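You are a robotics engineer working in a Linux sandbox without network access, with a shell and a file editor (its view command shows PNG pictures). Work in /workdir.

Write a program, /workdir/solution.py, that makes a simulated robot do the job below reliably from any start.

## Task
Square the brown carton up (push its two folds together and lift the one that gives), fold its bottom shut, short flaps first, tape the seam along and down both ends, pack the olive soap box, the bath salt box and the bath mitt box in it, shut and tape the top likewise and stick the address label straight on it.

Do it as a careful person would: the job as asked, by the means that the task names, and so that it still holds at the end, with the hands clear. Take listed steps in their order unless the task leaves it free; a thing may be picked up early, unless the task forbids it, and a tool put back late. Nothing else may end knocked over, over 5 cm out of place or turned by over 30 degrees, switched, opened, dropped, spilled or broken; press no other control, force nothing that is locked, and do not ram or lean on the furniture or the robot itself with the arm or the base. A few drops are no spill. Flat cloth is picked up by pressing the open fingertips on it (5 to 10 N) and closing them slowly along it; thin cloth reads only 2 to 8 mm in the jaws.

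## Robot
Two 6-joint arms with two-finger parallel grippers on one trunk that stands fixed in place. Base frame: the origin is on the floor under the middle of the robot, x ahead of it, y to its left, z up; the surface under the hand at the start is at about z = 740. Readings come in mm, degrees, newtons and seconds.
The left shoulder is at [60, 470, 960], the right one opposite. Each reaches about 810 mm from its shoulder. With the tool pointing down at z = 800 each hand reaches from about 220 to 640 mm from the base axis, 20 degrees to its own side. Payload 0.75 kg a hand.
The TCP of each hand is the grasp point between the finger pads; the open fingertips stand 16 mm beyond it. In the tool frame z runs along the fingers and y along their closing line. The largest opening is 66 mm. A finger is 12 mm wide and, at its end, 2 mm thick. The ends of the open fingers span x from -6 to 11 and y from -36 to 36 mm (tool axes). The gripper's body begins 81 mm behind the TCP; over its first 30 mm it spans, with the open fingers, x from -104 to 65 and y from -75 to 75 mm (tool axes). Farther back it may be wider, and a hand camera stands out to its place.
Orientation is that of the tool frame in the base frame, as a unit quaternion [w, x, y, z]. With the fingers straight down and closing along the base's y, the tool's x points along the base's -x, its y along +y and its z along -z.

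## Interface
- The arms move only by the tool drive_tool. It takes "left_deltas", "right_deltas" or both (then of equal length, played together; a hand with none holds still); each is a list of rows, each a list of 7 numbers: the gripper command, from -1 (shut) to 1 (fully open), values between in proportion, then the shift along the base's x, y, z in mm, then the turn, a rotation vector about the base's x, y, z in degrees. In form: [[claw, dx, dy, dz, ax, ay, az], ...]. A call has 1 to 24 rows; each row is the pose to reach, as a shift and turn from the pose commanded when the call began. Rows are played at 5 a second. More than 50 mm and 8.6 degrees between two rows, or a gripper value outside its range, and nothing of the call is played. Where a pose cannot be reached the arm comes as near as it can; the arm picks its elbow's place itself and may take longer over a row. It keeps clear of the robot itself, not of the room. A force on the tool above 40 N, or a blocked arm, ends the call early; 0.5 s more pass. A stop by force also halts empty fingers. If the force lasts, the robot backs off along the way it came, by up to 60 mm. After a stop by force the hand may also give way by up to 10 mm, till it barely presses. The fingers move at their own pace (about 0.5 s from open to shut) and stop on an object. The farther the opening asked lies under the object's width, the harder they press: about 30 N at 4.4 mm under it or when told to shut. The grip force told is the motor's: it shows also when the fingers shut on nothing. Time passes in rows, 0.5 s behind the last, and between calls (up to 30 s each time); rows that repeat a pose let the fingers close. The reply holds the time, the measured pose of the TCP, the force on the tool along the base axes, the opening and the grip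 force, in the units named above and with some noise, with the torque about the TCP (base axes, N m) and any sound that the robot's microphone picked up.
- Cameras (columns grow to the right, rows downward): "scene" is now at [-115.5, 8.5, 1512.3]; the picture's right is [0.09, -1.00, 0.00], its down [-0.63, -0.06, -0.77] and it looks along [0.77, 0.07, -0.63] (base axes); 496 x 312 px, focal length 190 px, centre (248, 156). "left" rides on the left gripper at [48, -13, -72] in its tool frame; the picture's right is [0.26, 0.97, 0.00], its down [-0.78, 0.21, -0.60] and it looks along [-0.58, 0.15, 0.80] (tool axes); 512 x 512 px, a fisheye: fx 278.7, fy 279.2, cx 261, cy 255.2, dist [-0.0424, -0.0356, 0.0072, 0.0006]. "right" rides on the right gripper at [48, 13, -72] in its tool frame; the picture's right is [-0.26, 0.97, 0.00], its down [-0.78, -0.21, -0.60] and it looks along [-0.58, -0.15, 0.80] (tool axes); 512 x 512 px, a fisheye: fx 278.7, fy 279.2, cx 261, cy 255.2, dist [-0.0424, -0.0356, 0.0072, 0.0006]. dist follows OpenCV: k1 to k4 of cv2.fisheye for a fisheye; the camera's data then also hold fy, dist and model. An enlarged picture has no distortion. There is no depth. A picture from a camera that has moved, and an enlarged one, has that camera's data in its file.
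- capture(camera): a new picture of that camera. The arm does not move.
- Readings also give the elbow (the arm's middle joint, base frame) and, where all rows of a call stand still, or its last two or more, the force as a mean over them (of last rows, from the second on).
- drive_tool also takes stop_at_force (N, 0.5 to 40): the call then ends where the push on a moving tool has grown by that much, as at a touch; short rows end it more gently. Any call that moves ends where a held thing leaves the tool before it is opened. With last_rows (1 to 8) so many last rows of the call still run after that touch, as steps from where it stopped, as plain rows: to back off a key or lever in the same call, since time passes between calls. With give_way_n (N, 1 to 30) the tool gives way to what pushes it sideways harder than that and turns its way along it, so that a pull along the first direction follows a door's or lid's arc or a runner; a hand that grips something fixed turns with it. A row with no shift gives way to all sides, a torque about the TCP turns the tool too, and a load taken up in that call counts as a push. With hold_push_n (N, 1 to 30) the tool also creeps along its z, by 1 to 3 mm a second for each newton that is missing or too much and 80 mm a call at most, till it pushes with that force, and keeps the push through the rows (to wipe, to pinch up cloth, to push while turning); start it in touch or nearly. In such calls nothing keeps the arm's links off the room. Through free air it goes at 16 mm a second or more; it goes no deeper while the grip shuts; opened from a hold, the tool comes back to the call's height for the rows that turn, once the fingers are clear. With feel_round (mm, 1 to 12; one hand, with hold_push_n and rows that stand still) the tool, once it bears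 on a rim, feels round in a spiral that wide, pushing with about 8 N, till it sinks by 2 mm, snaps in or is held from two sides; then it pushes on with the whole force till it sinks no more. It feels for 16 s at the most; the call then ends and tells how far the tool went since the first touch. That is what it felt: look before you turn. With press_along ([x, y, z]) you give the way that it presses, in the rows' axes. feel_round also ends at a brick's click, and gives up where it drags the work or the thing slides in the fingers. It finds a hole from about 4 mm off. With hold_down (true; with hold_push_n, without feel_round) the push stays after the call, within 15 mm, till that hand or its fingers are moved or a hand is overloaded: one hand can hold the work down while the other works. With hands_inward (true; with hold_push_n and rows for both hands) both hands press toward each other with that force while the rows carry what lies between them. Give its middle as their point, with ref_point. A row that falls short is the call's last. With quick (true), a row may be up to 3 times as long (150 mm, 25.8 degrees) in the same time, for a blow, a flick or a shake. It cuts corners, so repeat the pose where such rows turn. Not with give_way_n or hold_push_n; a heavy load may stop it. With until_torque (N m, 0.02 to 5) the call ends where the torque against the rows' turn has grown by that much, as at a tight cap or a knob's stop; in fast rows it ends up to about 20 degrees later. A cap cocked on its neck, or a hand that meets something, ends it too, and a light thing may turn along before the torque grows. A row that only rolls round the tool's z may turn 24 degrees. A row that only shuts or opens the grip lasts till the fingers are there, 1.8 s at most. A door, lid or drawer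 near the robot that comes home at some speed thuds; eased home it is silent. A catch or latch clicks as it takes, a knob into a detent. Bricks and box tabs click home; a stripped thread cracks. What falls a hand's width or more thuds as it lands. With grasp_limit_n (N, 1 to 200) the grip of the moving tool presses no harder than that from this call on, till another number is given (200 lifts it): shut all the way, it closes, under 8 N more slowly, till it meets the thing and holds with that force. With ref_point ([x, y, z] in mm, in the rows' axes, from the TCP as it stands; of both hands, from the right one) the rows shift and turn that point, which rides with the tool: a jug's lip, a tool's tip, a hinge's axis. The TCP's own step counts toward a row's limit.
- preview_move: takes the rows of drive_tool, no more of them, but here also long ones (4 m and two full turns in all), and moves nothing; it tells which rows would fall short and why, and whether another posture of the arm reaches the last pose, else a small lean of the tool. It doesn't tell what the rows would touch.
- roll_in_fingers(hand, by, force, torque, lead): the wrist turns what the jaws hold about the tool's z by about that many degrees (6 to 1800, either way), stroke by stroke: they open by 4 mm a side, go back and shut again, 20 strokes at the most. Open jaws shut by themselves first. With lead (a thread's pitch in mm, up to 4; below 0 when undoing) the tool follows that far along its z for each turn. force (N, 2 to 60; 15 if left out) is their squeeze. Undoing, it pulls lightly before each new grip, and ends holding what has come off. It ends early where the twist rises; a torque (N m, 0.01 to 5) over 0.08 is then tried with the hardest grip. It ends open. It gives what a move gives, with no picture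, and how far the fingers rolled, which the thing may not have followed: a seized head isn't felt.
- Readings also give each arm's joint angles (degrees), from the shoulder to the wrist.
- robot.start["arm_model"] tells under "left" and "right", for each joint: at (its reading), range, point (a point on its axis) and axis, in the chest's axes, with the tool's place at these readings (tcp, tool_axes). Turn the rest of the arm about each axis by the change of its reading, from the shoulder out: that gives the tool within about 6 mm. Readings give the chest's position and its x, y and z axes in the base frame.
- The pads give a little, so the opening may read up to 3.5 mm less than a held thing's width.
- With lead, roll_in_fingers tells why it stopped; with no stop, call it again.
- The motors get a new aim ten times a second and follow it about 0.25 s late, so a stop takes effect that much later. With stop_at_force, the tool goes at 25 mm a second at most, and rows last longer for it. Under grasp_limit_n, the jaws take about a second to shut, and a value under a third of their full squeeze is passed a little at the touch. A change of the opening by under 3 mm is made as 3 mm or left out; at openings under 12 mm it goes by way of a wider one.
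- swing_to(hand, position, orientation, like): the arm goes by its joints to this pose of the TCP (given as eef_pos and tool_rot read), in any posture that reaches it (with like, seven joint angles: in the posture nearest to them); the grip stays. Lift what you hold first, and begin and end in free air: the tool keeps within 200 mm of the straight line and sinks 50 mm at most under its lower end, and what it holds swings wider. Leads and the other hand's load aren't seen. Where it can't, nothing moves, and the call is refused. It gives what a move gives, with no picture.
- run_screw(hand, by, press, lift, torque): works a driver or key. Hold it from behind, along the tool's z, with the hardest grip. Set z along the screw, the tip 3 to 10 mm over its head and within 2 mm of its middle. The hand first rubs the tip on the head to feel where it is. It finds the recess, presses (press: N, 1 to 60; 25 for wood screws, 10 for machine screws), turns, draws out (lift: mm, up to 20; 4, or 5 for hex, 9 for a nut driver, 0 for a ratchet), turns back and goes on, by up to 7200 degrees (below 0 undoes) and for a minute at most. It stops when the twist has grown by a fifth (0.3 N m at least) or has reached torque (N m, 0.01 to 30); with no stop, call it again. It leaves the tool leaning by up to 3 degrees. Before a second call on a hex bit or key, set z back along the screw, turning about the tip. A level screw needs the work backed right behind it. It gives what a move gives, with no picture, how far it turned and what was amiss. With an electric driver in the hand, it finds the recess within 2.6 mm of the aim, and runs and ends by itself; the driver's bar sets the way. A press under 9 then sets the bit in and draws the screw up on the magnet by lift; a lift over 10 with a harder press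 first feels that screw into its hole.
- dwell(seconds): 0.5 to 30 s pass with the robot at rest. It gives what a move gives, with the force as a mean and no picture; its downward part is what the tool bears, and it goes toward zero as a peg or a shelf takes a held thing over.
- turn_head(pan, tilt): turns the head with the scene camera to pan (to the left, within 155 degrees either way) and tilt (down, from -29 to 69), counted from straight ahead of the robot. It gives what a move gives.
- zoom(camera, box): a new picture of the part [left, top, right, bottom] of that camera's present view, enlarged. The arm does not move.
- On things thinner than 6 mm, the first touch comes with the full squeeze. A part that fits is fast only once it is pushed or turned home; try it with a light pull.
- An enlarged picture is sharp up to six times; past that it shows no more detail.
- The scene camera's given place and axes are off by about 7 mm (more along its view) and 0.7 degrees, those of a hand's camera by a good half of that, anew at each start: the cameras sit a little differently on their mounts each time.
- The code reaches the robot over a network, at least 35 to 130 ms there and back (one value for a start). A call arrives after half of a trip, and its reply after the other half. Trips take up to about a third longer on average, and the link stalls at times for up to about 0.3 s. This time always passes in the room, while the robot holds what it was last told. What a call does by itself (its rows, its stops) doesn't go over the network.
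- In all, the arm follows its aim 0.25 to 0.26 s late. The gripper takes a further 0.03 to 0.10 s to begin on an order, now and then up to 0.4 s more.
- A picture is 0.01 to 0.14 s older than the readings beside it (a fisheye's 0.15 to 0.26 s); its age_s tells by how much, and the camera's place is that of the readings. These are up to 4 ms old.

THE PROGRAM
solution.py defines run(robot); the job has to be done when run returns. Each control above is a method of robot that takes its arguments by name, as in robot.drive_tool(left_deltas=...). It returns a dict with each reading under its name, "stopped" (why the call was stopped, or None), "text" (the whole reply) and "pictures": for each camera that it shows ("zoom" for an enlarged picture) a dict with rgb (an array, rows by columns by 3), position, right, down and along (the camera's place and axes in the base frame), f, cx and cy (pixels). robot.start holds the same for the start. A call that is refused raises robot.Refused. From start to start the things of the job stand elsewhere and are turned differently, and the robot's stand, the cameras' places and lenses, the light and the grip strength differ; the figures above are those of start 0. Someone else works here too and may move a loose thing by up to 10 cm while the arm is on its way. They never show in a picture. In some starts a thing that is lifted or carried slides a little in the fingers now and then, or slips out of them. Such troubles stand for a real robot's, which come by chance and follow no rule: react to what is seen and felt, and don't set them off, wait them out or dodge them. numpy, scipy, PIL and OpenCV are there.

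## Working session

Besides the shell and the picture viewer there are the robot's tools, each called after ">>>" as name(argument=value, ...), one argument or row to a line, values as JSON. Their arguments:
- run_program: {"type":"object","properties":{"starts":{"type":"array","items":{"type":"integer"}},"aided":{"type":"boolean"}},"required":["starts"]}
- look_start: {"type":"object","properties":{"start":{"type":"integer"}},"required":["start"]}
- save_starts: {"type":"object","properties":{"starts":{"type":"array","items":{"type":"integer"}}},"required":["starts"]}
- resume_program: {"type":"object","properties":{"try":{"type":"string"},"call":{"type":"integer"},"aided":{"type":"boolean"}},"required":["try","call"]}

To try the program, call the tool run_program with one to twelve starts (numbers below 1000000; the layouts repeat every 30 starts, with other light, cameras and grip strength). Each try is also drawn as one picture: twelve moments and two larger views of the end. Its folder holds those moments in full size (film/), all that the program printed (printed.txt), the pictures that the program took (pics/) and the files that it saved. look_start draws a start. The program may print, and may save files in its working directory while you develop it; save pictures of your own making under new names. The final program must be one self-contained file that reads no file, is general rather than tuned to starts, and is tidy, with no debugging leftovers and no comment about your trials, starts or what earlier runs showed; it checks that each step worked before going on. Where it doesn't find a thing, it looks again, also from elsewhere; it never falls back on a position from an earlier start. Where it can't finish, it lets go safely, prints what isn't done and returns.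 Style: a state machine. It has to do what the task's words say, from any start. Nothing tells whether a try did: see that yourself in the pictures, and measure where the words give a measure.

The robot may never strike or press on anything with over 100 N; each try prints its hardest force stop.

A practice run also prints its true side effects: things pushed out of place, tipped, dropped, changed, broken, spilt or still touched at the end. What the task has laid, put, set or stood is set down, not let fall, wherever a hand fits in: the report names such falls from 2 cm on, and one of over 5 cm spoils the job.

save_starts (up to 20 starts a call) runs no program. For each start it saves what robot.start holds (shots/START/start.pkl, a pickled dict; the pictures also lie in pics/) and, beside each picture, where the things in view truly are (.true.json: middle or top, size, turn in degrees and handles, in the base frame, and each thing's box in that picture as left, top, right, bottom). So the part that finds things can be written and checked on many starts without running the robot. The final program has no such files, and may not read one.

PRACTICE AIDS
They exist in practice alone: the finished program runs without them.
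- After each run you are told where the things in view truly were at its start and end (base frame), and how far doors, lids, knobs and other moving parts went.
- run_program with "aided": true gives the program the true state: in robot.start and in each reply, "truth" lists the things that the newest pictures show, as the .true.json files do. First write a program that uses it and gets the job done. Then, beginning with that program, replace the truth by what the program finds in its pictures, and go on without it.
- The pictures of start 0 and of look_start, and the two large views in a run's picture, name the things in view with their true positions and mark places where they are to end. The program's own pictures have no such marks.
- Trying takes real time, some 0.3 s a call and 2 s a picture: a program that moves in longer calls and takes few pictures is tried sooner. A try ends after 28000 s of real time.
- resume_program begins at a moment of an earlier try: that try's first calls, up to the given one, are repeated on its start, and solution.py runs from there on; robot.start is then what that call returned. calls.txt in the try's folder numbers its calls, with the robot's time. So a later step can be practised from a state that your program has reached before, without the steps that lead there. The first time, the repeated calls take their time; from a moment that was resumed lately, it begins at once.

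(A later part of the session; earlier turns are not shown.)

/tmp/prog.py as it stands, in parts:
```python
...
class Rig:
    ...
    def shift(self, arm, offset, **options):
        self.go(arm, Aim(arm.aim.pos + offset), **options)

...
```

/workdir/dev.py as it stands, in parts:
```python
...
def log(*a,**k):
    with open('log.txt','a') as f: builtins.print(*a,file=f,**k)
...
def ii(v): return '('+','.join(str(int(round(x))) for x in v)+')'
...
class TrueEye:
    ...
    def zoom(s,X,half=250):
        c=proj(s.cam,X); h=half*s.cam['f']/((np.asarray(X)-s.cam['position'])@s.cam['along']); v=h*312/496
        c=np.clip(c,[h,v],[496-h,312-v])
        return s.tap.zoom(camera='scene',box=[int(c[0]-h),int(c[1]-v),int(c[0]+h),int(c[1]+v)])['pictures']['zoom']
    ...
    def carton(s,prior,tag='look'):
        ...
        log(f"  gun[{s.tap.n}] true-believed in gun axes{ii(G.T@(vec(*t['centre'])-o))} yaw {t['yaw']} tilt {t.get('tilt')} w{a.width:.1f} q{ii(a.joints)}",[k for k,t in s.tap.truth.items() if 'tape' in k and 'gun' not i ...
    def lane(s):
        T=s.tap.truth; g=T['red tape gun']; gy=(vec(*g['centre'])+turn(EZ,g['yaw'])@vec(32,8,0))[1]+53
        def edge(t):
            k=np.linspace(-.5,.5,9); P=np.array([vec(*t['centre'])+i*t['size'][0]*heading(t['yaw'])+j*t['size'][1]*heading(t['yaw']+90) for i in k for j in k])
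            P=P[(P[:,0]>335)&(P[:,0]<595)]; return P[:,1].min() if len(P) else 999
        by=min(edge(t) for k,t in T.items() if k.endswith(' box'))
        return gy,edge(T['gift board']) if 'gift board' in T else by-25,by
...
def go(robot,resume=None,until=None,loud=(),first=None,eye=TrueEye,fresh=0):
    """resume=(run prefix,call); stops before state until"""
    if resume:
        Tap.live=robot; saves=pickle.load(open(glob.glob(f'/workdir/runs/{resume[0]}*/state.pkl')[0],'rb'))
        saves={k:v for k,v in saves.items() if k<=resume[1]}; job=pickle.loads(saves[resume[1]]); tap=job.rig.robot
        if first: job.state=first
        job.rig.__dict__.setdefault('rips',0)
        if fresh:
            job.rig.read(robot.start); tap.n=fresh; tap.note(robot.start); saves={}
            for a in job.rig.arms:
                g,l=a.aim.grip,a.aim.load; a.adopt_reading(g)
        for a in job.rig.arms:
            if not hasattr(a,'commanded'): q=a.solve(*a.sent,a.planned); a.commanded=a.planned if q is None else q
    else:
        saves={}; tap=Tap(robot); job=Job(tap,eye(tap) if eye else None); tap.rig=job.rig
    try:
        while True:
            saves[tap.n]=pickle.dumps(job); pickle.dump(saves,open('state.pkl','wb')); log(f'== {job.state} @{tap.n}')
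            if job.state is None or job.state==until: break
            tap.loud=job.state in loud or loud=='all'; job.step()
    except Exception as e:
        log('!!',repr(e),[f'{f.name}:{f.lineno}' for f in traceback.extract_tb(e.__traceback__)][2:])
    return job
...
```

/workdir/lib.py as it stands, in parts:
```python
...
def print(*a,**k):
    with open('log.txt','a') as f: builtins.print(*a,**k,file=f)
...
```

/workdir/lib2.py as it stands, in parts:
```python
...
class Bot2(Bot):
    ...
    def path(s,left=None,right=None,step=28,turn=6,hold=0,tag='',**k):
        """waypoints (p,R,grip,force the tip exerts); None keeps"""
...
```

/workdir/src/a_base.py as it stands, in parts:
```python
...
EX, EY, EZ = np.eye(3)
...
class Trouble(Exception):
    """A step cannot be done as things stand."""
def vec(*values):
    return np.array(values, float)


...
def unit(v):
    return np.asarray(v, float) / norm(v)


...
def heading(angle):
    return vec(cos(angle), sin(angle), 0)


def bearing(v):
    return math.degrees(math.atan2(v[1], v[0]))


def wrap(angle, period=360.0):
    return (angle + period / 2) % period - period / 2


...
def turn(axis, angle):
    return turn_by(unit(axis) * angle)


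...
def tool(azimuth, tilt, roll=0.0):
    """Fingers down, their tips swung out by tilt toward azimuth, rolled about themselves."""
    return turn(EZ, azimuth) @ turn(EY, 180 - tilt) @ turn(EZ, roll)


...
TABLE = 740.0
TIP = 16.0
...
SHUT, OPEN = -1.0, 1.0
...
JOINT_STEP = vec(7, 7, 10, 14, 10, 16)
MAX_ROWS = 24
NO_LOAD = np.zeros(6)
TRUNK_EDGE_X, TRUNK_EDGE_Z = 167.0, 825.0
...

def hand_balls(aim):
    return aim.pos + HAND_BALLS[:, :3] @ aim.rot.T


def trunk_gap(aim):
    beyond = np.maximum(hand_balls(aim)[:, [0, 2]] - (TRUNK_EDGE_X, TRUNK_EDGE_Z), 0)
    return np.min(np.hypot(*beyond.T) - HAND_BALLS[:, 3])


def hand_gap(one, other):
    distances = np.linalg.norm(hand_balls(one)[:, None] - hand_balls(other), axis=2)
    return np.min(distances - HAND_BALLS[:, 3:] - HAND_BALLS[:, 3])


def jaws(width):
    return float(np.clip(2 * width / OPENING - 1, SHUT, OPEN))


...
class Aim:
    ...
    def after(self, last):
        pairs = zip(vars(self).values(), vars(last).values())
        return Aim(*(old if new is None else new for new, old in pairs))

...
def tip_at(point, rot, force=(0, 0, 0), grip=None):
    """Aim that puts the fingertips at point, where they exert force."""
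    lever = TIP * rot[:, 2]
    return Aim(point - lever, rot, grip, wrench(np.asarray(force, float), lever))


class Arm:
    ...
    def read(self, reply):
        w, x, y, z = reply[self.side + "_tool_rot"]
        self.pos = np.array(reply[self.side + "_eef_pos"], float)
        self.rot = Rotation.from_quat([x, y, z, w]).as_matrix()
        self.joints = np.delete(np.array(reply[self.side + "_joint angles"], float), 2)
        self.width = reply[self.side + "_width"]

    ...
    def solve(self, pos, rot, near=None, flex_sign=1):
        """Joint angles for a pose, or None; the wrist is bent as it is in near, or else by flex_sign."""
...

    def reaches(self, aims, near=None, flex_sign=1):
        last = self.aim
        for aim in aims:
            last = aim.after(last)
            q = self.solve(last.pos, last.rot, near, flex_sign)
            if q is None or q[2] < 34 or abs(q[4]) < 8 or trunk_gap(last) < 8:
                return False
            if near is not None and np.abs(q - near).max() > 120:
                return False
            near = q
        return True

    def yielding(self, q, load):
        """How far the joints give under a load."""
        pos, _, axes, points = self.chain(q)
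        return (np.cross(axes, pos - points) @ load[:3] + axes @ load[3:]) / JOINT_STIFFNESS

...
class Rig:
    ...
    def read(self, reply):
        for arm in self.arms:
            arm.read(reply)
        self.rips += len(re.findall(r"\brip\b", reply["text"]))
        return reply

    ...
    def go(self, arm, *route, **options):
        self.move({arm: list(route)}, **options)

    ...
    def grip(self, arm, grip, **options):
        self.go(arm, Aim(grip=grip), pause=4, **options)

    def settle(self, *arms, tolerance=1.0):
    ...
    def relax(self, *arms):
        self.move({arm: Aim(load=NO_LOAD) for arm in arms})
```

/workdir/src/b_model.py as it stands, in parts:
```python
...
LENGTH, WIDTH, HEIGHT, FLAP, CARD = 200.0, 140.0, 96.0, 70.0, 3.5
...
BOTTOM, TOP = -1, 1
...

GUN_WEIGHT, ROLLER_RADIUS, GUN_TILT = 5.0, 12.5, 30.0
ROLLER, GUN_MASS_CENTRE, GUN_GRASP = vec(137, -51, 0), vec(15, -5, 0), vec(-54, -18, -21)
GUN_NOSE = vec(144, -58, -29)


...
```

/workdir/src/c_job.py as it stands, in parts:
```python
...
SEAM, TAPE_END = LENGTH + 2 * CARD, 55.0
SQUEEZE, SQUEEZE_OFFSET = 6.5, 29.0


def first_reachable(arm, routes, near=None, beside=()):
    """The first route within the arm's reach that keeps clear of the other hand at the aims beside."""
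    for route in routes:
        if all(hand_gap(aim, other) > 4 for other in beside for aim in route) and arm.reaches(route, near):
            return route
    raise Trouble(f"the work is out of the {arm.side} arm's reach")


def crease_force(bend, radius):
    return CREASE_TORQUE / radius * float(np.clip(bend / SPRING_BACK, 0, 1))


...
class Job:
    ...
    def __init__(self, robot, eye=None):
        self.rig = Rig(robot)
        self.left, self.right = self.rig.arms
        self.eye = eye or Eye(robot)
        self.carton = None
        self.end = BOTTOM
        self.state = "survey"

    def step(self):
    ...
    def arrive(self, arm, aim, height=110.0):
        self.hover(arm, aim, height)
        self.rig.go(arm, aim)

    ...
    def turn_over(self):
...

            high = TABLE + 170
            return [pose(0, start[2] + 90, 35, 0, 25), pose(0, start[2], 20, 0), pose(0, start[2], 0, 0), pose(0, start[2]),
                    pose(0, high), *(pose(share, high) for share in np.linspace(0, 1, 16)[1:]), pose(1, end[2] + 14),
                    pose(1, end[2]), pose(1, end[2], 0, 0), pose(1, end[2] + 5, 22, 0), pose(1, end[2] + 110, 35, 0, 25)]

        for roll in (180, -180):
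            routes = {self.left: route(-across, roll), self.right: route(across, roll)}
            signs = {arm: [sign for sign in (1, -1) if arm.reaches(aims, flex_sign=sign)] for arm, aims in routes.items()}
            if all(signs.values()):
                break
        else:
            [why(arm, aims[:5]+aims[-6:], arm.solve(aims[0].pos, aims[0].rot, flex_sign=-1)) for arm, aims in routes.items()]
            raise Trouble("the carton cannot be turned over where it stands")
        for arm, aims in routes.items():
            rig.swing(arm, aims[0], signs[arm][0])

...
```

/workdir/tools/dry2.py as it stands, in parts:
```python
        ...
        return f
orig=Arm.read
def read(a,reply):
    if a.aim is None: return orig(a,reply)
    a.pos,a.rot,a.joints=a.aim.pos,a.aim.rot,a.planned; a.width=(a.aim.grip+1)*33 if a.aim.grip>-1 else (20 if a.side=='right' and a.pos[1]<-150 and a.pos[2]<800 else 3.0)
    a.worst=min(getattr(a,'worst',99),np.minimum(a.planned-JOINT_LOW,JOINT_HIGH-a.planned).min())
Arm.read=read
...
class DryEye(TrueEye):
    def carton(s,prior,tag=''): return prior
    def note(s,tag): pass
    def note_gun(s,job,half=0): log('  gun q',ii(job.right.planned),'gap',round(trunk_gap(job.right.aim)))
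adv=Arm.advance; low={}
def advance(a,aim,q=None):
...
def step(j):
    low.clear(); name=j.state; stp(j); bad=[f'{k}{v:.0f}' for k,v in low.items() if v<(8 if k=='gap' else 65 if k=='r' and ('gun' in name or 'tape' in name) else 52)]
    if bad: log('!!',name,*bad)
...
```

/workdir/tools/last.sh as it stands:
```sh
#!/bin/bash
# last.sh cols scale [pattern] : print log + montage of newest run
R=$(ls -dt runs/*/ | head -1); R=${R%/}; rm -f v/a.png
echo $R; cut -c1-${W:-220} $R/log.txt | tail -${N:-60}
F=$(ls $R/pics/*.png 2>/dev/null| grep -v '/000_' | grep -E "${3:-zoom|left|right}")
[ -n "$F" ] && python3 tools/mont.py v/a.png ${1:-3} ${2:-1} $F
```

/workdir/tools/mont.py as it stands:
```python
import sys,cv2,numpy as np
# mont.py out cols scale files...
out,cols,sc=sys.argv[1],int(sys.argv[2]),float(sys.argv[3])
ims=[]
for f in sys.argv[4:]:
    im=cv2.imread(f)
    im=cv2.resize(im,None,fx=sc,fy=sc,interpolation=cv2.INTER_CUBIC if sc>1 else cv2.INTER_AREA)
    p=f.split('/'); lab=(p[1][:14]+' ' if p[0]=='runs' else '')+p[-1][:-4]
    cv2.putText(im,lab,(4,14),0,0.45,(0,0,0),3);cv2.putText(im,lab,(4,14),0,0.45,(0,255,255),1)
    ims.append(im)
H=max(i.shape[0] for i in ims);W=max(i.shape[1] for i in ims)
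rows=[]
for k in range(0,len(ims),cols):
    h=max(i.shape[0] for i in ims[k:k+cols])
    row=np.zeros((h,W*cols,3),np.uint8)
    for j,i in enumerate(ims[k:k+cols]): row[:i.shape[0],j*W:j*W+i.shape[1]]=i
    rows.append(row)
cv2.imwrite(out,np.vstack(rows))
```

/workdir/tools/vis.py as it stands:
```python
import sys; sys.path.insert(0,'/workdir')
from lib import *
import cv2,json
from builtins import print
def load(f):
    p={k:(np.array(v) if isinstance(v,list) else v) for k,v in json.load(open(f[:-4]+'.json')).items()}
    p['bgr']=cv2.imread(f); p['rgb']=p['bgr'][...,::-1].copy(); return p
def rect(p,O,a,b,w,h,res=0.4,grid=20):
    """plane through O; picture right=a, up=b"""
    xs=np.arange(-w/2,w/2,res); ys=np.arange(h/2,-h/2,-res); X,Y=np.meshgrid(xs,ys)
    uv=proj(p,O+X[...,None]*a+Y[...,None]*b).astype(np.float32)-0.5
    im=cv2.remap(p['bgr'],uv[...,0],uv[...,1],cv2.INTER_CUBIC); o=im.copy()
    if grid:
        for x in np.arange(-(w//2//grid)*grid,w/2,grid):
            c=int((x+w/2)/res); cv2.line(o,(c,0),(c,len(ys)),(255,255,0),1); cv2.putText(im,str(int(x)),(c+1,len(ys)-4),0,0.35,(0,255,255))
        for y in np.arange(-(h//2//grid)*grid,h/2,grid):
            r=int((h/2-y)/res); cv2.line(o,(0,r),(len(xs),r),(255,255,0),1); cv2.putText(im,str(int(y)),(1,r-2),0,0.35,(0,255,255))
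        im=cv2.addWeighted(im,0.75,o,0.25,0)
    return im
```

```bash
cd /workdir && ls runs | tail -5; cat runs/066*/log.txt | tail -30; ls runs/066*; python3 -c "
import json
d=json.load(open('shots/3/all.json'))
for t in (d if isinstance(d,list) else d.values()): print(t)
"
```

```text
062_start3
063_start3
064_start3
065_start3
066_start3
[160] drive R p(493,-78,1063) e[-10.8  13.8  -0.9] F(6,0,-11) w23.9 heard: rip
[161] drive R p(492,-78,1074) e[-11.5  13.7   0. ] F(6,1,-9) w24.1 heard: rip
[162] drive R p(492,-77,1084) e[-12.   15.    0.1] F(7,-1,-11) w24.2 
[163] drive R p(491,-77,1094) e[-12.5  14.9  -0.4] F(7,-1,-10) w24.2 heard: rip
[164] drive R p(492,-78,1106) e[-11.7  14.7   1.6] F(6,0,-10) w24.4 
[165] drive R p(469,-73,1102) e[-2.1  1.7 -2. ] F(11,6,1) w21.7 heard: rip, rip
  roller u,w,z (87,-2,10) lean -15  gun[166] true-believed in gun axes(-3,2,-1) yaw 152.0 tilt 90 w21.7 q(34,12,85,52,41,-48) []
== tape_seam @166
[172] drive R p(385,-28,1108) e[ 29.6 -15.3  -2.8] F(8,8,2) w21.7 heard: rip, rip, rip
[173] drive R p(347,-8,1106) e[-8.3  3.9 -4.6] F(4,6,-1) w21.7 heard: rip
  roller u,w,z (210,-4,8) lean -10  gun[174] true-believed in gun axes(-1,4,1) yaw 157.0 tilt 89 w21.7 q(54,4,96,30,25,-24) []
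== tape_last_end @174
[175] drive R p(169,89,1083) e[ 63.2 -33.4  91.5] F(0,-10,-5) w21.7 
[176] drive R p(104,125,1000) e[-2.3  2.7  8.5] F(-1,0,-1) w21.7 
[177] drive R p(144,111,995) e[20.6 -1.4  3.7] F(-5,11,-5) w25.3 heard: rip
[178] drive R p(144,112,992) e[20.3 -1.1 10. ] F(-3,3,-1) w25.3 
[179] drive R p(144,111,981) e[20.6 -1.2  9.3] F(-5,3,0) w25.3 
[180] drive R p(144,112,970) e[20.7 -0.8  8.4] F(-5,3,-1) w25.3 
[181] drive R p(144,112,960) e[20.7 -1.1  8.6] F(-4,0,0) w25.5 
  roller u,w,z (202,6,-51) lean 70  gun[182] true-believed in gun axes(8,-8,10) yaw -40.0 tilt 93 w25.5 q(100,39,85,-94,67,50) []
== cut_tape @182
[184] drive R p(265,37,1167) e[ 0.7 -0.  -0.5] F(2,3,-8) w21.8 heard: snap
== return_gun @185
  look[200] mid(376,-32,859) u-28 uz=-0 vz=-90 th=88 B(90,90,90,90) T(2,0,1,0) err 0 n1
== turn_over @200
  lifted[208] mid(373,-34,938) u-28 uz=-0 vz=-87 th=88 B(90,90,90,90) T(1,0,1,0) err 1 n11
  half[210] mid(357,-16,909) u-61 uz=82 vz=-6 th=88 B(90,90,90,90) T(1,0,1,0) err 2 n11
  over[213] mid(386,-13,812) u12 uz=-1 vz=-88 th=88 B(90,90,90,90) T(1,0,1,0) err 208 n11
  look[221] mid(401,-17,790) u163 uz=-0 vz=90 th=88 B(90,90,90,90) T(2,0,1,0) err 0 n1
== pack @221
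calls.txt
film
film.png
log.txt
pics
printed.txt
solution.py
state.pkl
{'name': 'olive soap box', 'centre': [395.0, 375.0, 776.0], 'size': [85.0, 36.0, 56.0], 'yaw': -132.0, 'tilt': 0, 'foot_top_z': [748.0, 804.0], 'box': [329, 144, 383, 217]}
{'name': 'brown carton inside', 'top': [439.0, 23.0, 813.0], 'size': [188.0, 128.0], 'yaw': -89.0}
{'name': 'bath salt box', 'centre': [426.0, 293.0, 781.0], 'size': [70.0, 42.0, 66.0], 'yaw': -132.0, 'tilt': 0, 'foot_top_z': [748.0, 814.0], 'box': [272, 151, 326, 220]}
{'name': 'bath mitt box', 'centre': [507.0, 267.0, 779.0], 'size': [100.0, 30.0, 62.0], 'yaw': -132.0, 'tilt': 0, 'foot_top_z': [748.0, 810.0], 'box': [236, 190, 290, 265]}
{'name': 'address label', 'centre': [475.0, -552.0, 815.0], 'size': [60.0, 90.0, 0.0], 'yaw': -69.0, 'tilt': 0, 'foot_top_z': [814.0, 816.0]}
{'name': 'brown carton back bottom flap', 'centre': [400.0, -118.0, 751.0], 'handles': [[374.0, -151.0, 751.0]], 'moves': 'turns', 'axis': [0.02, -1.0, 0.0], 'pivot': [436.0, -117.0, 751.0], 'now': 0.0, 'shut_open': [90.0, 0.0], 'box': [19, 75, 123, 171]}
{'name': 'brown carton back wall', 'centre': [484.0, -116.0, 751.0], 'moves': 'turns', 'axis': [-1.0, -0.02, 0.0], 'pivot': [487.0, -216.0, 749.0], 'now': 178.0, 'shut_open': [90.0, 0.0], 'box': [22, 114, 118, 206]}
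{'name': 'brown carton front bottom flap', 'centre': [397.0, 22.0, 742.0], 'handles': [[369.0, 53.0, 742.0]], 'moves': 'turns', 'axis': [-0.02, 1.0, 0.0], 'pivot': [433.0, 23.0, 742.0], 'now': 0.0, 'shut_open': [90.0, 0.0], 'box': [71, 79, 195, 169]}
{'name': 'brown carton left bottom flap', 'centre': [400.0, 52.0, 748.0], 'handles': [[374.0, 29.0, 749.0]], 'moves': 'turns', 'axis': [0.02, -1.0, 0.03], 'pivot': [436.0, 53.0, 748.0], 'now': 0.0, 'shut_open': [90.0, 0.0], 'box': [99, 91, 193, 166]}
{'name': 'brown carton left wall', 'centre': [480.0, 54.0, 748.0], 'moves': 'turns', 'axis': [-1.0, -0.02, 0.0], 'pivot': [482.0, -16.0, 749.0], 'now': 2.0, 'shut_open': [90.0, 0.0], 'box': [98, 135, 187, 211]}
{'name': 'brown carton back top flap', 'centre': [568.0, -114.0, 751.0], 'handles': [[595.0, -113.0, 751.0]], 'moves': 'turns', 'axis': [-0.02, 1.0, 0.0], 'pivot': [532.0, -115.0, 751.0], 'now': 0.0, 'shut_open': [90.0, 0.0], 'box': [34, 176, 86, 208]}
{'name': 'red tape gun', 'centre': [432.0, -338.0, 769.0], 'size': [307.0, 125.0, 58.0], 'yaw': -8.0, 'tilt': 0, 'foot_top_z': [740.0, 798.0], 'handles': [[337.0, -342.0, 769.0]], 'box': [-22, 51, 65, 207]}
{'name': 'gift board', 'centre': [439.0, 308.0, 744.0], 'size': [180.0, 220.0, 8.0], 'yaw': -132.0, 'tilt': 0, 'foot_top_z': [740.0, 748.0], 'box': [209, 100, 385, 249]}
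{'name': 'brown carton front top flap', 'centre': [565.0, 26.0, 742.0], 'handles': [[592.0, 26.0, 742.0]], 'moves': 'turns', 'axis': [0.02, -1.0, 0.0], 'pivot': [529.0, 25.0, 742.0], 'now': 0.0, 'shut_open': [90.0, 0.0]}
{'name': 'brown carton left top flap', 'centre': [560.0, 56.0, 748.0], 'handles': [[587.0, 56.0, 748.0]], 'moves': 'turns', 'axis': [-0.02, 1.0, -0.03], 'pivot': [524.0, 55.0, 748.0], 'now': 0.0, 'shut_open': [90.0, 0.0], 'box': [160, 207, 177, 241]}
```

```bash
cd /workdir && ls runs/066*/pics | tail -5; ls runs/066*/film; python3 tools/mont.py v/a.png 2 1.6 $(ls runs/066*/pics/*zoom.png | tail -1) shots/3/pics/000_scene.png; cat tools/maps.py | head -40
```

```text
264_zoom.png
265_zoom.json
265_zoom.png
266_zoom.json
266_zoom.png
00_252s.png
01_266s.png
02_283s.png
03_283s.png
04_299s.png
05_315s.png
06_337s.png
07_358s.png
08_378s.png
09_378s.png
10_399s.png
11_410s.png
import sys; sys.path.insert(0,'/workdir'); sys.path.insert(0,'/workdir/tools')
from vis import *
import json,glob,cv2,numpy as np
from builtins import print
out=[]
for s in map(int,sys.argv[1:]):
    f=sorted(glob.glob(f'/workdir/shots/{s}/pics/*scene.png'))[0]; p=load(f)
    d=json.load(open(f.replace('.png','.true.json'))); d=d if isinstance(d,list) else d['things']
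    X,Y=np.meshgrid(np.arange(950,100,-3.),np.arange(800,-800,-3.),indexing='ij')
    uv=proj(p,np.stack([X,Y,X*0+740],-1)).astype(np.float32)
    im=cv2.remap(p['rgb'],uv[...,0],uv[...,1],cv2.INTER_CUBIC)[...,::-1].copy()
    px=lambda q:(int((800-q[1])/3),int((950-q[0])/3))
    for x in (200,400,600): cv2.line(im,px((x,800)),px((x,760)),(0,255,255),1)
    for t in d:
        if 'size' in t and 'centre' in t:
            a=hd(t['yaw']); b=hd(t['yaw']+90); c=V(*t['centre']); L,W=t['size'][:2]
            if t['name']=='brown carton': c=c+70*a; L,W=340,236
            cv2.polylines(im,[np.array([px(c+i*a*L/2+j*b*W/2) for i,j in((1,1),(1,-1),(-1,-1),(-1,1))])],True,(0,255,0),1)
    for y in (470,-470): cv2.circle(im,px((60,y)),200,(255,128,0),1)
    cv2.putText(im,str(s),(5,20),0,0.7,(0,255,255),2); out.append(im)
while len(out)%3: out.append(out[0]*0)
cv2.imwrite('/workdir/v/a.png',np.vstack([np.hstack(out[i:i+3]) for i in range(0,len(out),3)]))
```

View /workdir/v/a.png

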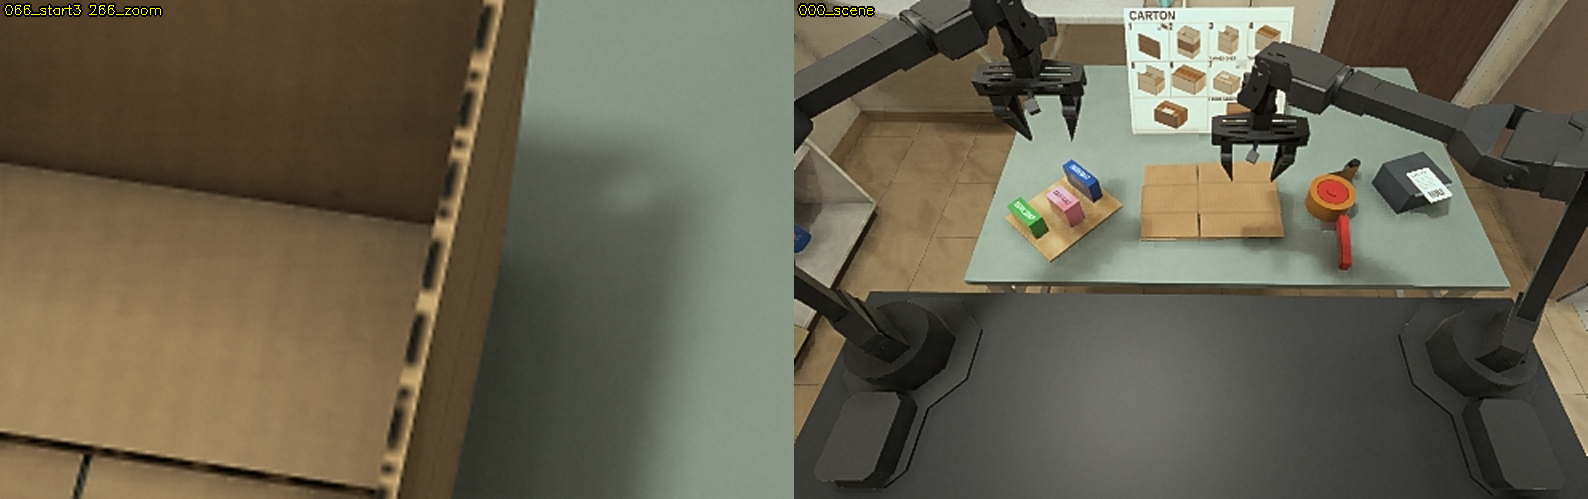

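```bash
cd /workdir && python3 - <<'E'
import re
p='src/a_base.py'; s=open(p).read()
old=s[s.index("    def reaches(self"):s.index("    def yielding(")]
new='''    def least_bend(self, aims, flex_sign=1):
        """How far the elbow stays bent along aims; 0 if they cannot be followed."""
        last, near, least = self.aim, None, 180.0
        for aim in aims:
            last = aim.after(last)
            q = self.solve(last.pos, last.rot, near, flex_sign)
            if q is None or abs(q[4]) < 8 or trunk_gap(last) < 8 or (near is not None and np.abs(q - near).max() > 120):
                return 0.0
            near, least = q, min(least, q[2])
        return least

'''
s=s.replace(old,new)
s=s.replace("MAX_ROWS = 24\n","EASY_BEND, LEAST_BEND = 54.0, 36.0\nMAX_ROWS = 24\n")
open(p,'w').write(s)
p='src/c_job.py'; s=open(p).read()
old=s[s.index("def first_reachable"):s.index("def crease_force")]
new='''def choose(arm, routes, beside=(), easy=EASY_BEND):
    """The first route that the arm follows with ease, or else the one that stretches it least.

    It has to keep clear of the other hand at the aims beside.
    """
    best, most = None, LEAST_BEND
    for route in routes:
        if all(hand_gap(aim, other) > 4 for other in beside for aim in route):
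            bend = arm.least_bend(route)
            if bend >= easy:
                return route
            if bend > most:
                best, most = route, bend
    if best is None:
        raise Trouble(f"the work is out of the {arm.side} arm's reach")
    return best


'''
s=s.replace(old,new).replace("first_reachable(","choose(")
s=s.replace("if arm.reaches(aims, flex_sign=sign)]","if arm.least_bend(aims, sign) > LEAST_BEND]")
s+='''
    def pack(self):
        """Take the next box by its top, so that the hand need not go down between the flaps, and set it in."""
        rig, left = self.rig, self.left
        box = self.eye.box(BOXES[len(self.packed)])
        top, run, across = self.seam
        length, thickness, height = box.kind.size
        outward = unit((box.top - left.shoulder) * (1, 1, 0))
        along = heading(box.yaw) * np.sign(heading(box.yaw) @ outward)
        spot = box.top - GRIP_DEPTH * EZ

        def pitched(direction, pitch, bank, away):
            side = np.cross(EZ, direction)
            return turn(direction, bank * np.sign(side @ away)) @ tool(bearing(direction), pitch)

        above, grasp = choose(left, ([tip_at(spot + 45 * EZ, rot, grip=OPEN), tip_at(spot, rot)]
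                                     for pitch, bank in PICK_TILTS for rot in [pitched(along, pitch, bank, outward)]))
        self.arrive(left, above, 60)
        rig.settle(left)
        rig.go(left, grasp, step=10)
        rig.settle(left)
        rig.grip(left, SHUT, grasp_limit_n=BOX_SQUEEZE)
        if not thickness - 5 < left.width < thickness + 4:
            raise Trouble(f"the {box.kind.name} is not between the fingers")

        goal = self.carton.middle - box.kind.slot * run - (WIDTH - length - 30) / 2 * across
        goal[2] = TABLE + 2 * CARD + height - GRIP_DEPTH
        clear = vec(goal[0], goal[1], top[2] + FLAP + height + 8)

        def held(point, pitch, bank):
            return tip_at(point, pitched(-across, pitch, bank, -run), 1.5 * EZ)

        high, = choose(left, ([held(clear, pitch, bank)] for pitch, bank in SET_TILTS))
        low, = choose(left, ([held(goal + EZ * self.headroom(goal, aim.rot), pitch, bank)]
                             for pitch, bank in SET_TILTS for aim in [held(goal, pitch, bank)]), easy=48)
        lifted = tip_at(spot + 85 * EZ - 25 * outward, grasp.rot)
        beside = replace(high, pos=high.pos + 150 * across)
        rig.go(left, tip_at(spot + 20 * EZ, grasp.rot, 1.5 * EZ), step=8)
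        rig.go(left, lifted, beside, high, step=22)
        rig.settle(left, tolerance=2)
        rig.go(left, low, step=9, swivel=3, pause=1)
        print("goal", goal, "tip", left.tip, "planned", low.pos + TIP * low.rot[:, 2], np.round(left.planned))
        self.eye.note_box(self, box)
        rig.relax(left)
        rig.grip(left, jaws(thickness + 12), grasp_limit_n=200)
        rig.go(left, replace(high, load=NO_LOAD), step=12, swivel=3)
        rig.go(left, replace(beside, load=NO_LOAD))
        self.eye.note_box(self, box)
        self.packed.append(box.kind)
        self.carton = self.eye.carton(self.carton)
        return "pack" if len(self.packed) < len(BOXES) else "fold_short_flaps"

    def headroom(self, tip, rot):
        """How far the fingertips must stay above tip for the hand to keep off the standing flaps."""
        top, run, across = self.seam
        offsets = tip + HAND_UNDERSIDE @ rot.T - top
        outside = (np.abs(offsets @ run) > LENGTH / 2 - 3) | (np.abs(offsets @ across) > WIDTH / 2 - 3)
        return float(np.max(FLAP - CARD - offsets[outside, 2], initial=0))
'''
s=s.replace("SQUEEZE, SQUEEZE_OFFSET = 6.5, 29.0\n",'''SQUEEZE, SQUEEZE_OFFSET = 6.5, 29.0
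GRIP_DEPTH, BOX_SQUEEZE = 12.0, 12.0
PICK_TILTS = [(10, 0), (20, 0), (10, 8), (20, 8), (30, 0), (30, 8), (10, 16), (20, 16), (30, 16), (40, 8), (20, 24), (35, 24)]
SET_TILTS = [(10, 0), (10, 5), (10, 10), (15, 10), (15, 15), (20, 15), (25, 20), (32, 25)]
''')
s=s.replace("        self.end = BOTTOM\n","        self.end = BOTTOM\n        self.packed = []\n")
open(p,'w').write(s)
p='src/a_base.py'; s=open(p).read()
s=s.replace("\n\ndef hand_balls(aim):",'''HAND_UNDERSIDE = np.array([(x, y, -97) for x in (-18, 18) for y in range(-75, 76, 5)]
                          + [(x, y, -97) for x in range(-104, 66, 4) for y in (-20, 20)])


def hand_balls(aim):''',1)
open(p,'w').write(s)
p='src/b_model.py'; s=open(p).read()
s=s.replace('''


GUN_WEIGHT''','''

@dataclass(frozen=True)
class BoxKind:
    """Size: length, thickness and height. Slot: its place along the carton, away from the left arm."""
    name: str
    size: tuple
    slot: float


BOXES = (BoxKind("olive soap box", (85, 36, 56), -4), BoxKind("bath salt box", (70, 42, 66), 48),
         BoxKind("bath mitt box", (100, 30, 62), -52))


@dataclass
class Box:
    kind: BoxKind
    top: np.ndarray
    yaw: float


GUN_WEIGHT''')
open(p,'w').write(s)
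p='dev.py'; s=open(p).read()
s=s.replace("    def lane(s):",'''    def box(s,kind):
        t=s.tap.truth[kind.name]; return Box(kind,vec(*t['centre'][:2],t['foot_top_z'][1]),t['yaw'])
    def note_box(s,job,box):
        s.zoom(job.carton.middle+40*EZ,170); t=s.tap.truth[box.kind.name]; top,run,across=job.seam; d=vec(*t['centre'])-job.carton.middle
        log('  box',t['call'],s.tap.n,'slot,w',ii([-d@run,d@across]),t['foot_top_z'],'yaw',round(wrap(t['yaw']-bearing(across),180)),'tilt',t['tilt'])
    def lane(s):''')
s=s.replace("job.rig.__dict__.setdefault('rips',0)","job.rig.__dict__.setdefault('rips',0); job.__dict__.setdefault('packed',[])")
open(p,'w').write(s)
E
cat tools/drysol.py; cat > solution.py <<'E'
import sys; sys.path.insert(0,'/workdir')
from dev import *
def run(robot):
    s=go(robot,resume=('066',221),until='fold_short_flaps',loud=('pack',))
E
```

```text
"""dry-run solution.py offline"""
import sys,os; sys.argv=sys.argv[:1]; exec(open('/workdir/tools/dry2.py').read())
open('log.txt','w').close()
TrueEye.carton=DryEye.carton; TrueEye.note=DryEye.note; TrueEye.note_gun=DryEye.note_gun
st=pickle.load(open('/workdir/shots/3/start.pkl','rb')); st['truth']=json.load(open('/workdir/shots/3/all.json'))
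G={}; exec(open('/workdir/solution.py').read(),G)
try: G['run'](Fake(st))
finally: print(''.join(l for l in open('log.txt') if not l.startswith('[')))
```

```bash
cd /workdir && python3 - <<'E'
p='tools/dry2.py'; s=open(p).read()
s=s.replace("    a.worst=min(","    if cur and cur[0].state=='pack' and a.aim.grip==-1: a.width=BOXES[len(cur[0].packed)].size[1]-1\n    a.worst=min(")
s=s.replace("orig=Arm.read\n","orig=Arm.read; cur=[]\n").replace("low.clear(); name","cur[:]=[j]; low.clear(); name")
s=s.replace("    def note(s,tag): pass\n","    def note(s,tag): pass\n    def note_box(s,*a): pass\n")
open(p,'w').write(s)
p='tools/drysol.py'; s=open(p).read()
s=s.replace("TrueEye.note=DryEye.note;","TrueEye.note=DryEye.note; TrueEye.note_box=DryEye.note_box;")
open(p,'w').write(s)
E
python3 tools/drysol.py
```

```text
== pack @221
goal [393.1 -27.5 791. ] tip [393.1 -27.5 827.2] planned [393.1 -27.5 827.2] [ 54.  50.  53.   5.  67. -55.]
== pack @233
goal [440.5 -50.2 801. ] tip [440.5 -50.2 805.2] planned [440.5 -50.2 805.2] [ 53.  54.  51.   5.  54. -59.]
!! pack l51
== pack @245
goal [349.6  -5.9 797. ] tip [349.6  -5.9 825.1] planned [349.6  -5.9 825.1] [ 56.  43.  66.   9.  65. -55.]
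== fold_short_flaps @257
```

```bash
cd /workdir && python3 - <<'E'
p='src/c_job.py'; s=open(p).read()
s=s.replace('''        print("goal", goal, "tip", left.tip, "planned", low.pos + TIP * low.rot[:, 2], np.round(left.planned))
''','''        print("goal", goal, "tip", left.tip, "planned", low.pos + TIP * low.rot[:, 2], np.round(left.planned))
        rig.settle(left)
        while left.aim.pos[2] + TIP * low.rot[2, 2] > goal[2] - 6 and left.lag[2] > -4:
            rig.shift(left, -5 * EZ, pause=1)
''')
open(p,'w').write(s)
E
python3 tools/drysol.py | tail -3
```

```text
goal [349.6  -5.9 797. ] tip [349.6  -5.9 825.1] planned [349.6  -5.9 825.1] [ 56.  43.  66.   9.  65. -55.]
== fold_short_flaps @276
```

>>> resume_program(
  try="066",
  call=221,
  aided=true,
)

```text
refused: try: one of 055_start3, 056_start3, 057_start3, 058_start3, 059_start3, 060_start3, 061_start3, 062_start3, 063_start3, 064_start3, 065_start3, 066_start3
```

>>> resume_program(
  try="066_start3",
  call=221,
  aided=true,
)

```text
start 3: the program ran to its end; ended at 485 s after 41 calls; force stops 4, the hardest at 44 N; side effects: parcel back top is still touched; parcel salt is still touched; picture: runs/067_start3/film.png
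truly, at the start (base frame, mm): olive soap box middle [395.0, 375.0, 776.0], turned -132.0 degrees; brown carton inside top [439.0, 23.0, 813.0], turned -89.0 degrees; bath salt box middle [426.0, 293.0, 781.0], turned -132.0 degrees; bath mitt box middle [507.0, 267.0, 779.0], turned -132.0 degrees; address label middle [475.0, -552.0, 815.0], turned -69.0 degrees; brown carton back bottom flap middle [400.0, -118.0, 751.0], turned to 0.0 degrees (shut 90.0, open 0.0); brown carton back wall middle [484.0, -116.0, 751.0], turned to 178.0 degrees (shut 90.0, open 0.0); brown carton front bottom flap middle [397.0, 22.0, 742.0], turned to 0.0 degrees (shut 90.0, open 0.0); brown carton left bottom flap middle [400.0, 52.0, 748.0], turned to 0.0 degrees (shut 90.0, open 0.0); brown carton left wall middle [480.0, 54.0, 748.0], turned to 2.0 degrees (shut 90.0, open 0.0); brown carton back top flap middle [568.0, -114.0, 751.0], turned to 0.0 degrees (shut 90.0, open 0.0); red tape gun middle [432.0, -338.0, 769.0], turned -8.0 degrees; gift board middle [439.0, 308.0, 744.0], turned -132.0 degrees; brown carton front top flap middle [565.0, 26.0, 742.0], turned to 0.0 degrees (shut 90.0, open 0.0); brown carton left top flap middle [560.0, 56.0, 748.0], turned to 0.0 degrees (shut 90.0, open 0.0)
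truly, at the end (base frame, mm): brown carton middle [385.0, -104.0, 790.0], turned 162.0 degrees; olive soap box middle [404.0, -49.0, 772.0], turned 67.0 degrees; brown carton inside top [407.0, -36.0, 748.0], turned 162.0 degrees; bath salt box middle [450.0, -73.0, 834.0], turned 68.0 degrees; bath mitt box middle [507.0, 267.0, 779.0], turned -132.0 degrees; address label middle [475.0, -552.0, 815.0], turned -69.0 degrees; brown carton left top flap middle [501.0, -67.0, 870.0], turned to 0.0 degrees (shut 90.0, open 0.0); brown carton front top flap middle [384.0, -105.0, 874.0], turned to -1.4 degrees (shut 90.0, open 0.0); brown carton back top flap middle [423.0, 30.0, 873.0], turned to 6.8 degrees (shut 90.0, open 0.0); brown carton left wall middle [501.0, -67.0, 790.0], turned to 87.5 degrees (shut 90.0, open 0.0); brown carton back wall middle [425.0, 34.0, 790.0], turned to 92.4 degrees (shut 90.0, open 0.0); brown carton left bottom flap middle [467.0, -57.0, 745.0], turned to 89.8 degrees (shut 90.0, open 0.0); brown carton front bottom flap middle [396.0, -70.0, 742.0], turned to 90.1 degrees (shut 90.0, open 0.0); brown carton back bottom flap middle [413.0, 0.0, 742.0], turned to 90.1 degrees (shut 90.0, open 0.0); brown carton right top flap middle [308.0, -3.0, 870.0], turned to -0.0 degrees (shut 90.0, open 0.0); brown carton right wall middle [308.0, -3.0, 790.0], turned to 87.5 degrees (shut 90.0, open 0.0)
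truly, parts that move: brown carton back bottom flap turns from 90 (shut) to 0 (open) degrees: 0 at the start, 0 to 90.3 on the way, 90.1 at the end; brown carton back wall turns from 90 (shut) to 0 (open) degrees: 178 at the start, 92.3 to 178 on the way, 92.4 at the end; brown carton front bottom flap turns from 90 (shut) to 0 (open) degrees: 0 at the start, 0 to 90.3 on the way, 90.1 at the end; brown carton left bottom flap turns from 90 (shut) to 0 (open) degrees: 0 at the start, 0 to 90 on the way, 89.8 at the end; brown carton left wall turns from 90 (shut) to 0 (open) degrees: 2 at the start, 2 to 87.6 on the way, 87.5 at the end; brown carton back top flap turns from 90 (shut) to 0 (open) degrees: 0 at the start, 0 to 6.8 on the way, 6.8 at the end; brown carton front top flap turns from 90 (shut) to 0 (open) degrees: 0 at the start, -1.5 to 2.4 on the way, -1.4 at the end; brown carton left top flap turns from 90 (shut) to 0 (open) degrees: 0 at the start, 0 to 0 on the way, 0 at the end
```

```bash
cd /workdir && N=70 tools/last.sh 3 1 zoom
```

```text
runs/067_start3
== pack @221
[222] swing L p(393,373,913) e[0.2 0.4 0.6] F(2,-1,4) w0.0 
[223] drive L p(393,374,853) e[-0.3  0.9  0. ] F(2,-1,4) w65.8 
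[224] drive L p(394,373,809) e[ 0.4 -0.1  0.9] F(2,0,4) w65.8 
[225] drive L p(393,372,808) e[-0.1 -1.1 -0.1] F(0,0,2) w65.8 
[226] drive L p(392,372,807) e[-1.2 -0.4 -0.9] F(-6,2,2) w65.8 
[227] drive L p(392,374,807) e[-0.8  0.6 -0.4] F(-1,1,-4) w65.8 
[228] drive L p(394,374,808) e[ 0.7  0.9 -0.3] F(3,-2,-5) w65.8 
[229] drive L p(395,374,808) e[1.8 0.9 0.3] F(2,-1,0) w35.8 
[230] drive L p(393,375,826) e[ 0.1  2.  -2. ] F(0,1,-9) w35.8 
[231] drive L p(419,190,964) e[ 28.1 211.4 -27. ] F(-8,5,-3) w35.8 
[232] drive L p(391,-20,991) e[ 0.2  1.6 -0.4] F(-7,10,-3) w35.8 
[233] drive L p(395,-24,842) e[ 2.4 -0.  -0.9] F(-10,15,-2) w35.8 
goal [393.1 -27.5 791. ] tip [395.7 -27.4 826.2] planned [393.1 -27.5 827.2] [ 54.  50.  53.   5.  67. -55.]
[234] drive L p(394,-26,842) e[ 1.4 -1.4 -0.4] F(5,-8,-3) w35.8 
[235] drive L p(393,-23,839) e[ 0.   1.  -4.1] F(12,-18,-4) w35.8 
[236] drive L p(392,-23,840) e[-0.7  1.4 -2.7] F(5,-6,-7) w35.8 
[237] drive L p(394,-25,848) e[ 1.4 -0.6  4.7] F(12,-16,-4) w35.8 
  box 238 238 slot,w (0,-15) [788.0, 850.0] yaw -1 tilt 7
[239] drive L p(392,-21,842) e[-0.7  3.  -0.7] F(1,-2,-1) w35.8 
[240] drive L p(391,-21,842) e[-1.4  3.8 -1.1] F(-5,8,-2) w47.7 
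[241] drive L p(390,-20,994) e[-0.9  1.1  2.9] F(0,-1,-6) w47.7 
[242] drive L p(435,124,994) e[-1.1  1.7  2. ] F(10,-7,2) w47.7 
  box 243 243 slot,w (2,-14) [744.0, 800.0] yaw 0 tilt 0
  look[244] mid(396,-16,791) u168 uz=-0 vz=90 th=88 B(90,90,90,90) T(1,0,1,0) err 2 n11
== pack @244
[245] swing L p(424,290,923) e[-0.2 -1.1  0.3] F(9,-5,-1) w47.7 
[246] drive L p(424,291,863) e[ 0.3 -0.   0.3] F(2,0,4) w65.8 
[247] drive L p(425,291,819) e[ 0.8 -0.2  1.6] F(2,-2,4) w65.8 
[248] drive L p(424,292,816) e[-0.2  0.6 -1.7] F(3,-1,2) w65.8 
[249] drive L p(424,291,816) e[-0.4  0.2 -2. ] F(-2,2,-4) w65.8 
[250] drive L p(423,292,816) e[-1.3  0.6 -1.8] F(-2,0,-6) w65.8 
[251] drive L p(424,291,817) e[-0.6  0.1 -0.4] F(-1,0,-5) w65.8 
[252] drive L p(425,291,819) e[1.  0.1 1.3] F(5,-2,0) w41.4 
[253] drive L p(424,292,838) e[0.4 0.7 0. ] F(0,0,-9) w41.4 
[254] drive L p(448,158,975) e[ 13.2 194.9 -24.2] F(-7,5,-2) w41.4 
[255] drive L p(434,-36,1003) e[-1.6  0.8  3.3] F(-10,12,-6) w41.4 
[256] drive L p(435,-38,1000) e[ 0.2 -1.5  1. ] F(-10,11,-5) w41.4 
[257] drive L p(445,-48,859) e[ 9.1 -6.6 38.5] F(-14,18,24) w41.4 
goal [439.  -46.1 801. ] tip [448.7 -53.4 844. ] planned [439.  -46.1 805.2] [ 53.  53.  54.   2.  52. -52.]
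[258] drive L p(444,-49,860) e[ 8.4 -7.7 40.1] F(2,-4,6) w41.6 stopped in row 1 (left hand): the force on the tool passed its limit at 40 N (the readings are from after the stop); the commanded pose is now the measured o
[259] drive L p(445,-49,859) e[ 9.4 -7.8 38.7] F(-7,10,28) w41.6 R p(250,-649,1105) e[-0.5  0.7  5. ] F(0,1,-3) w0.0 
[260] drive L p(445,-50,861) e[ 8.8 -9.3 41.1] F(0,0,6) w41.4 stopped in row 2 (left hand): the force on the tool passed its limit at 44 N (the readings are from after the stop); the commanded pose is now the measured on
[261] drive L p(444,-51,862) e[  8.4 -10.2  41.4] F(-2,1,6) w41.6 R p(249,-649,1105) e[-0.6  0.7  5.3] F(0,-1,0) w0.0 stopped in row 9 (left hand): the force on the tool passed its limit at 43 N (the readings are from af
[262] drive L p(444,-52,861) e[  8.1 -11.2  41.1] F(0,-2,6) w41.6 R p(250,-650,1106) e[-0.3  0.5  5.7] F(1,0,-1) w0.0 stopped in row 21 (left hand): the force on the tool passed its limit at 40 N (the readings are from a
!! Trouble('a move was stopped (stopped in row 21 (left hand): the force on the tool passed its limit at 40 N (the readings are from after the stop); the commanded pose is now the measured one)') ['pack:1061', 'settle:39
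```

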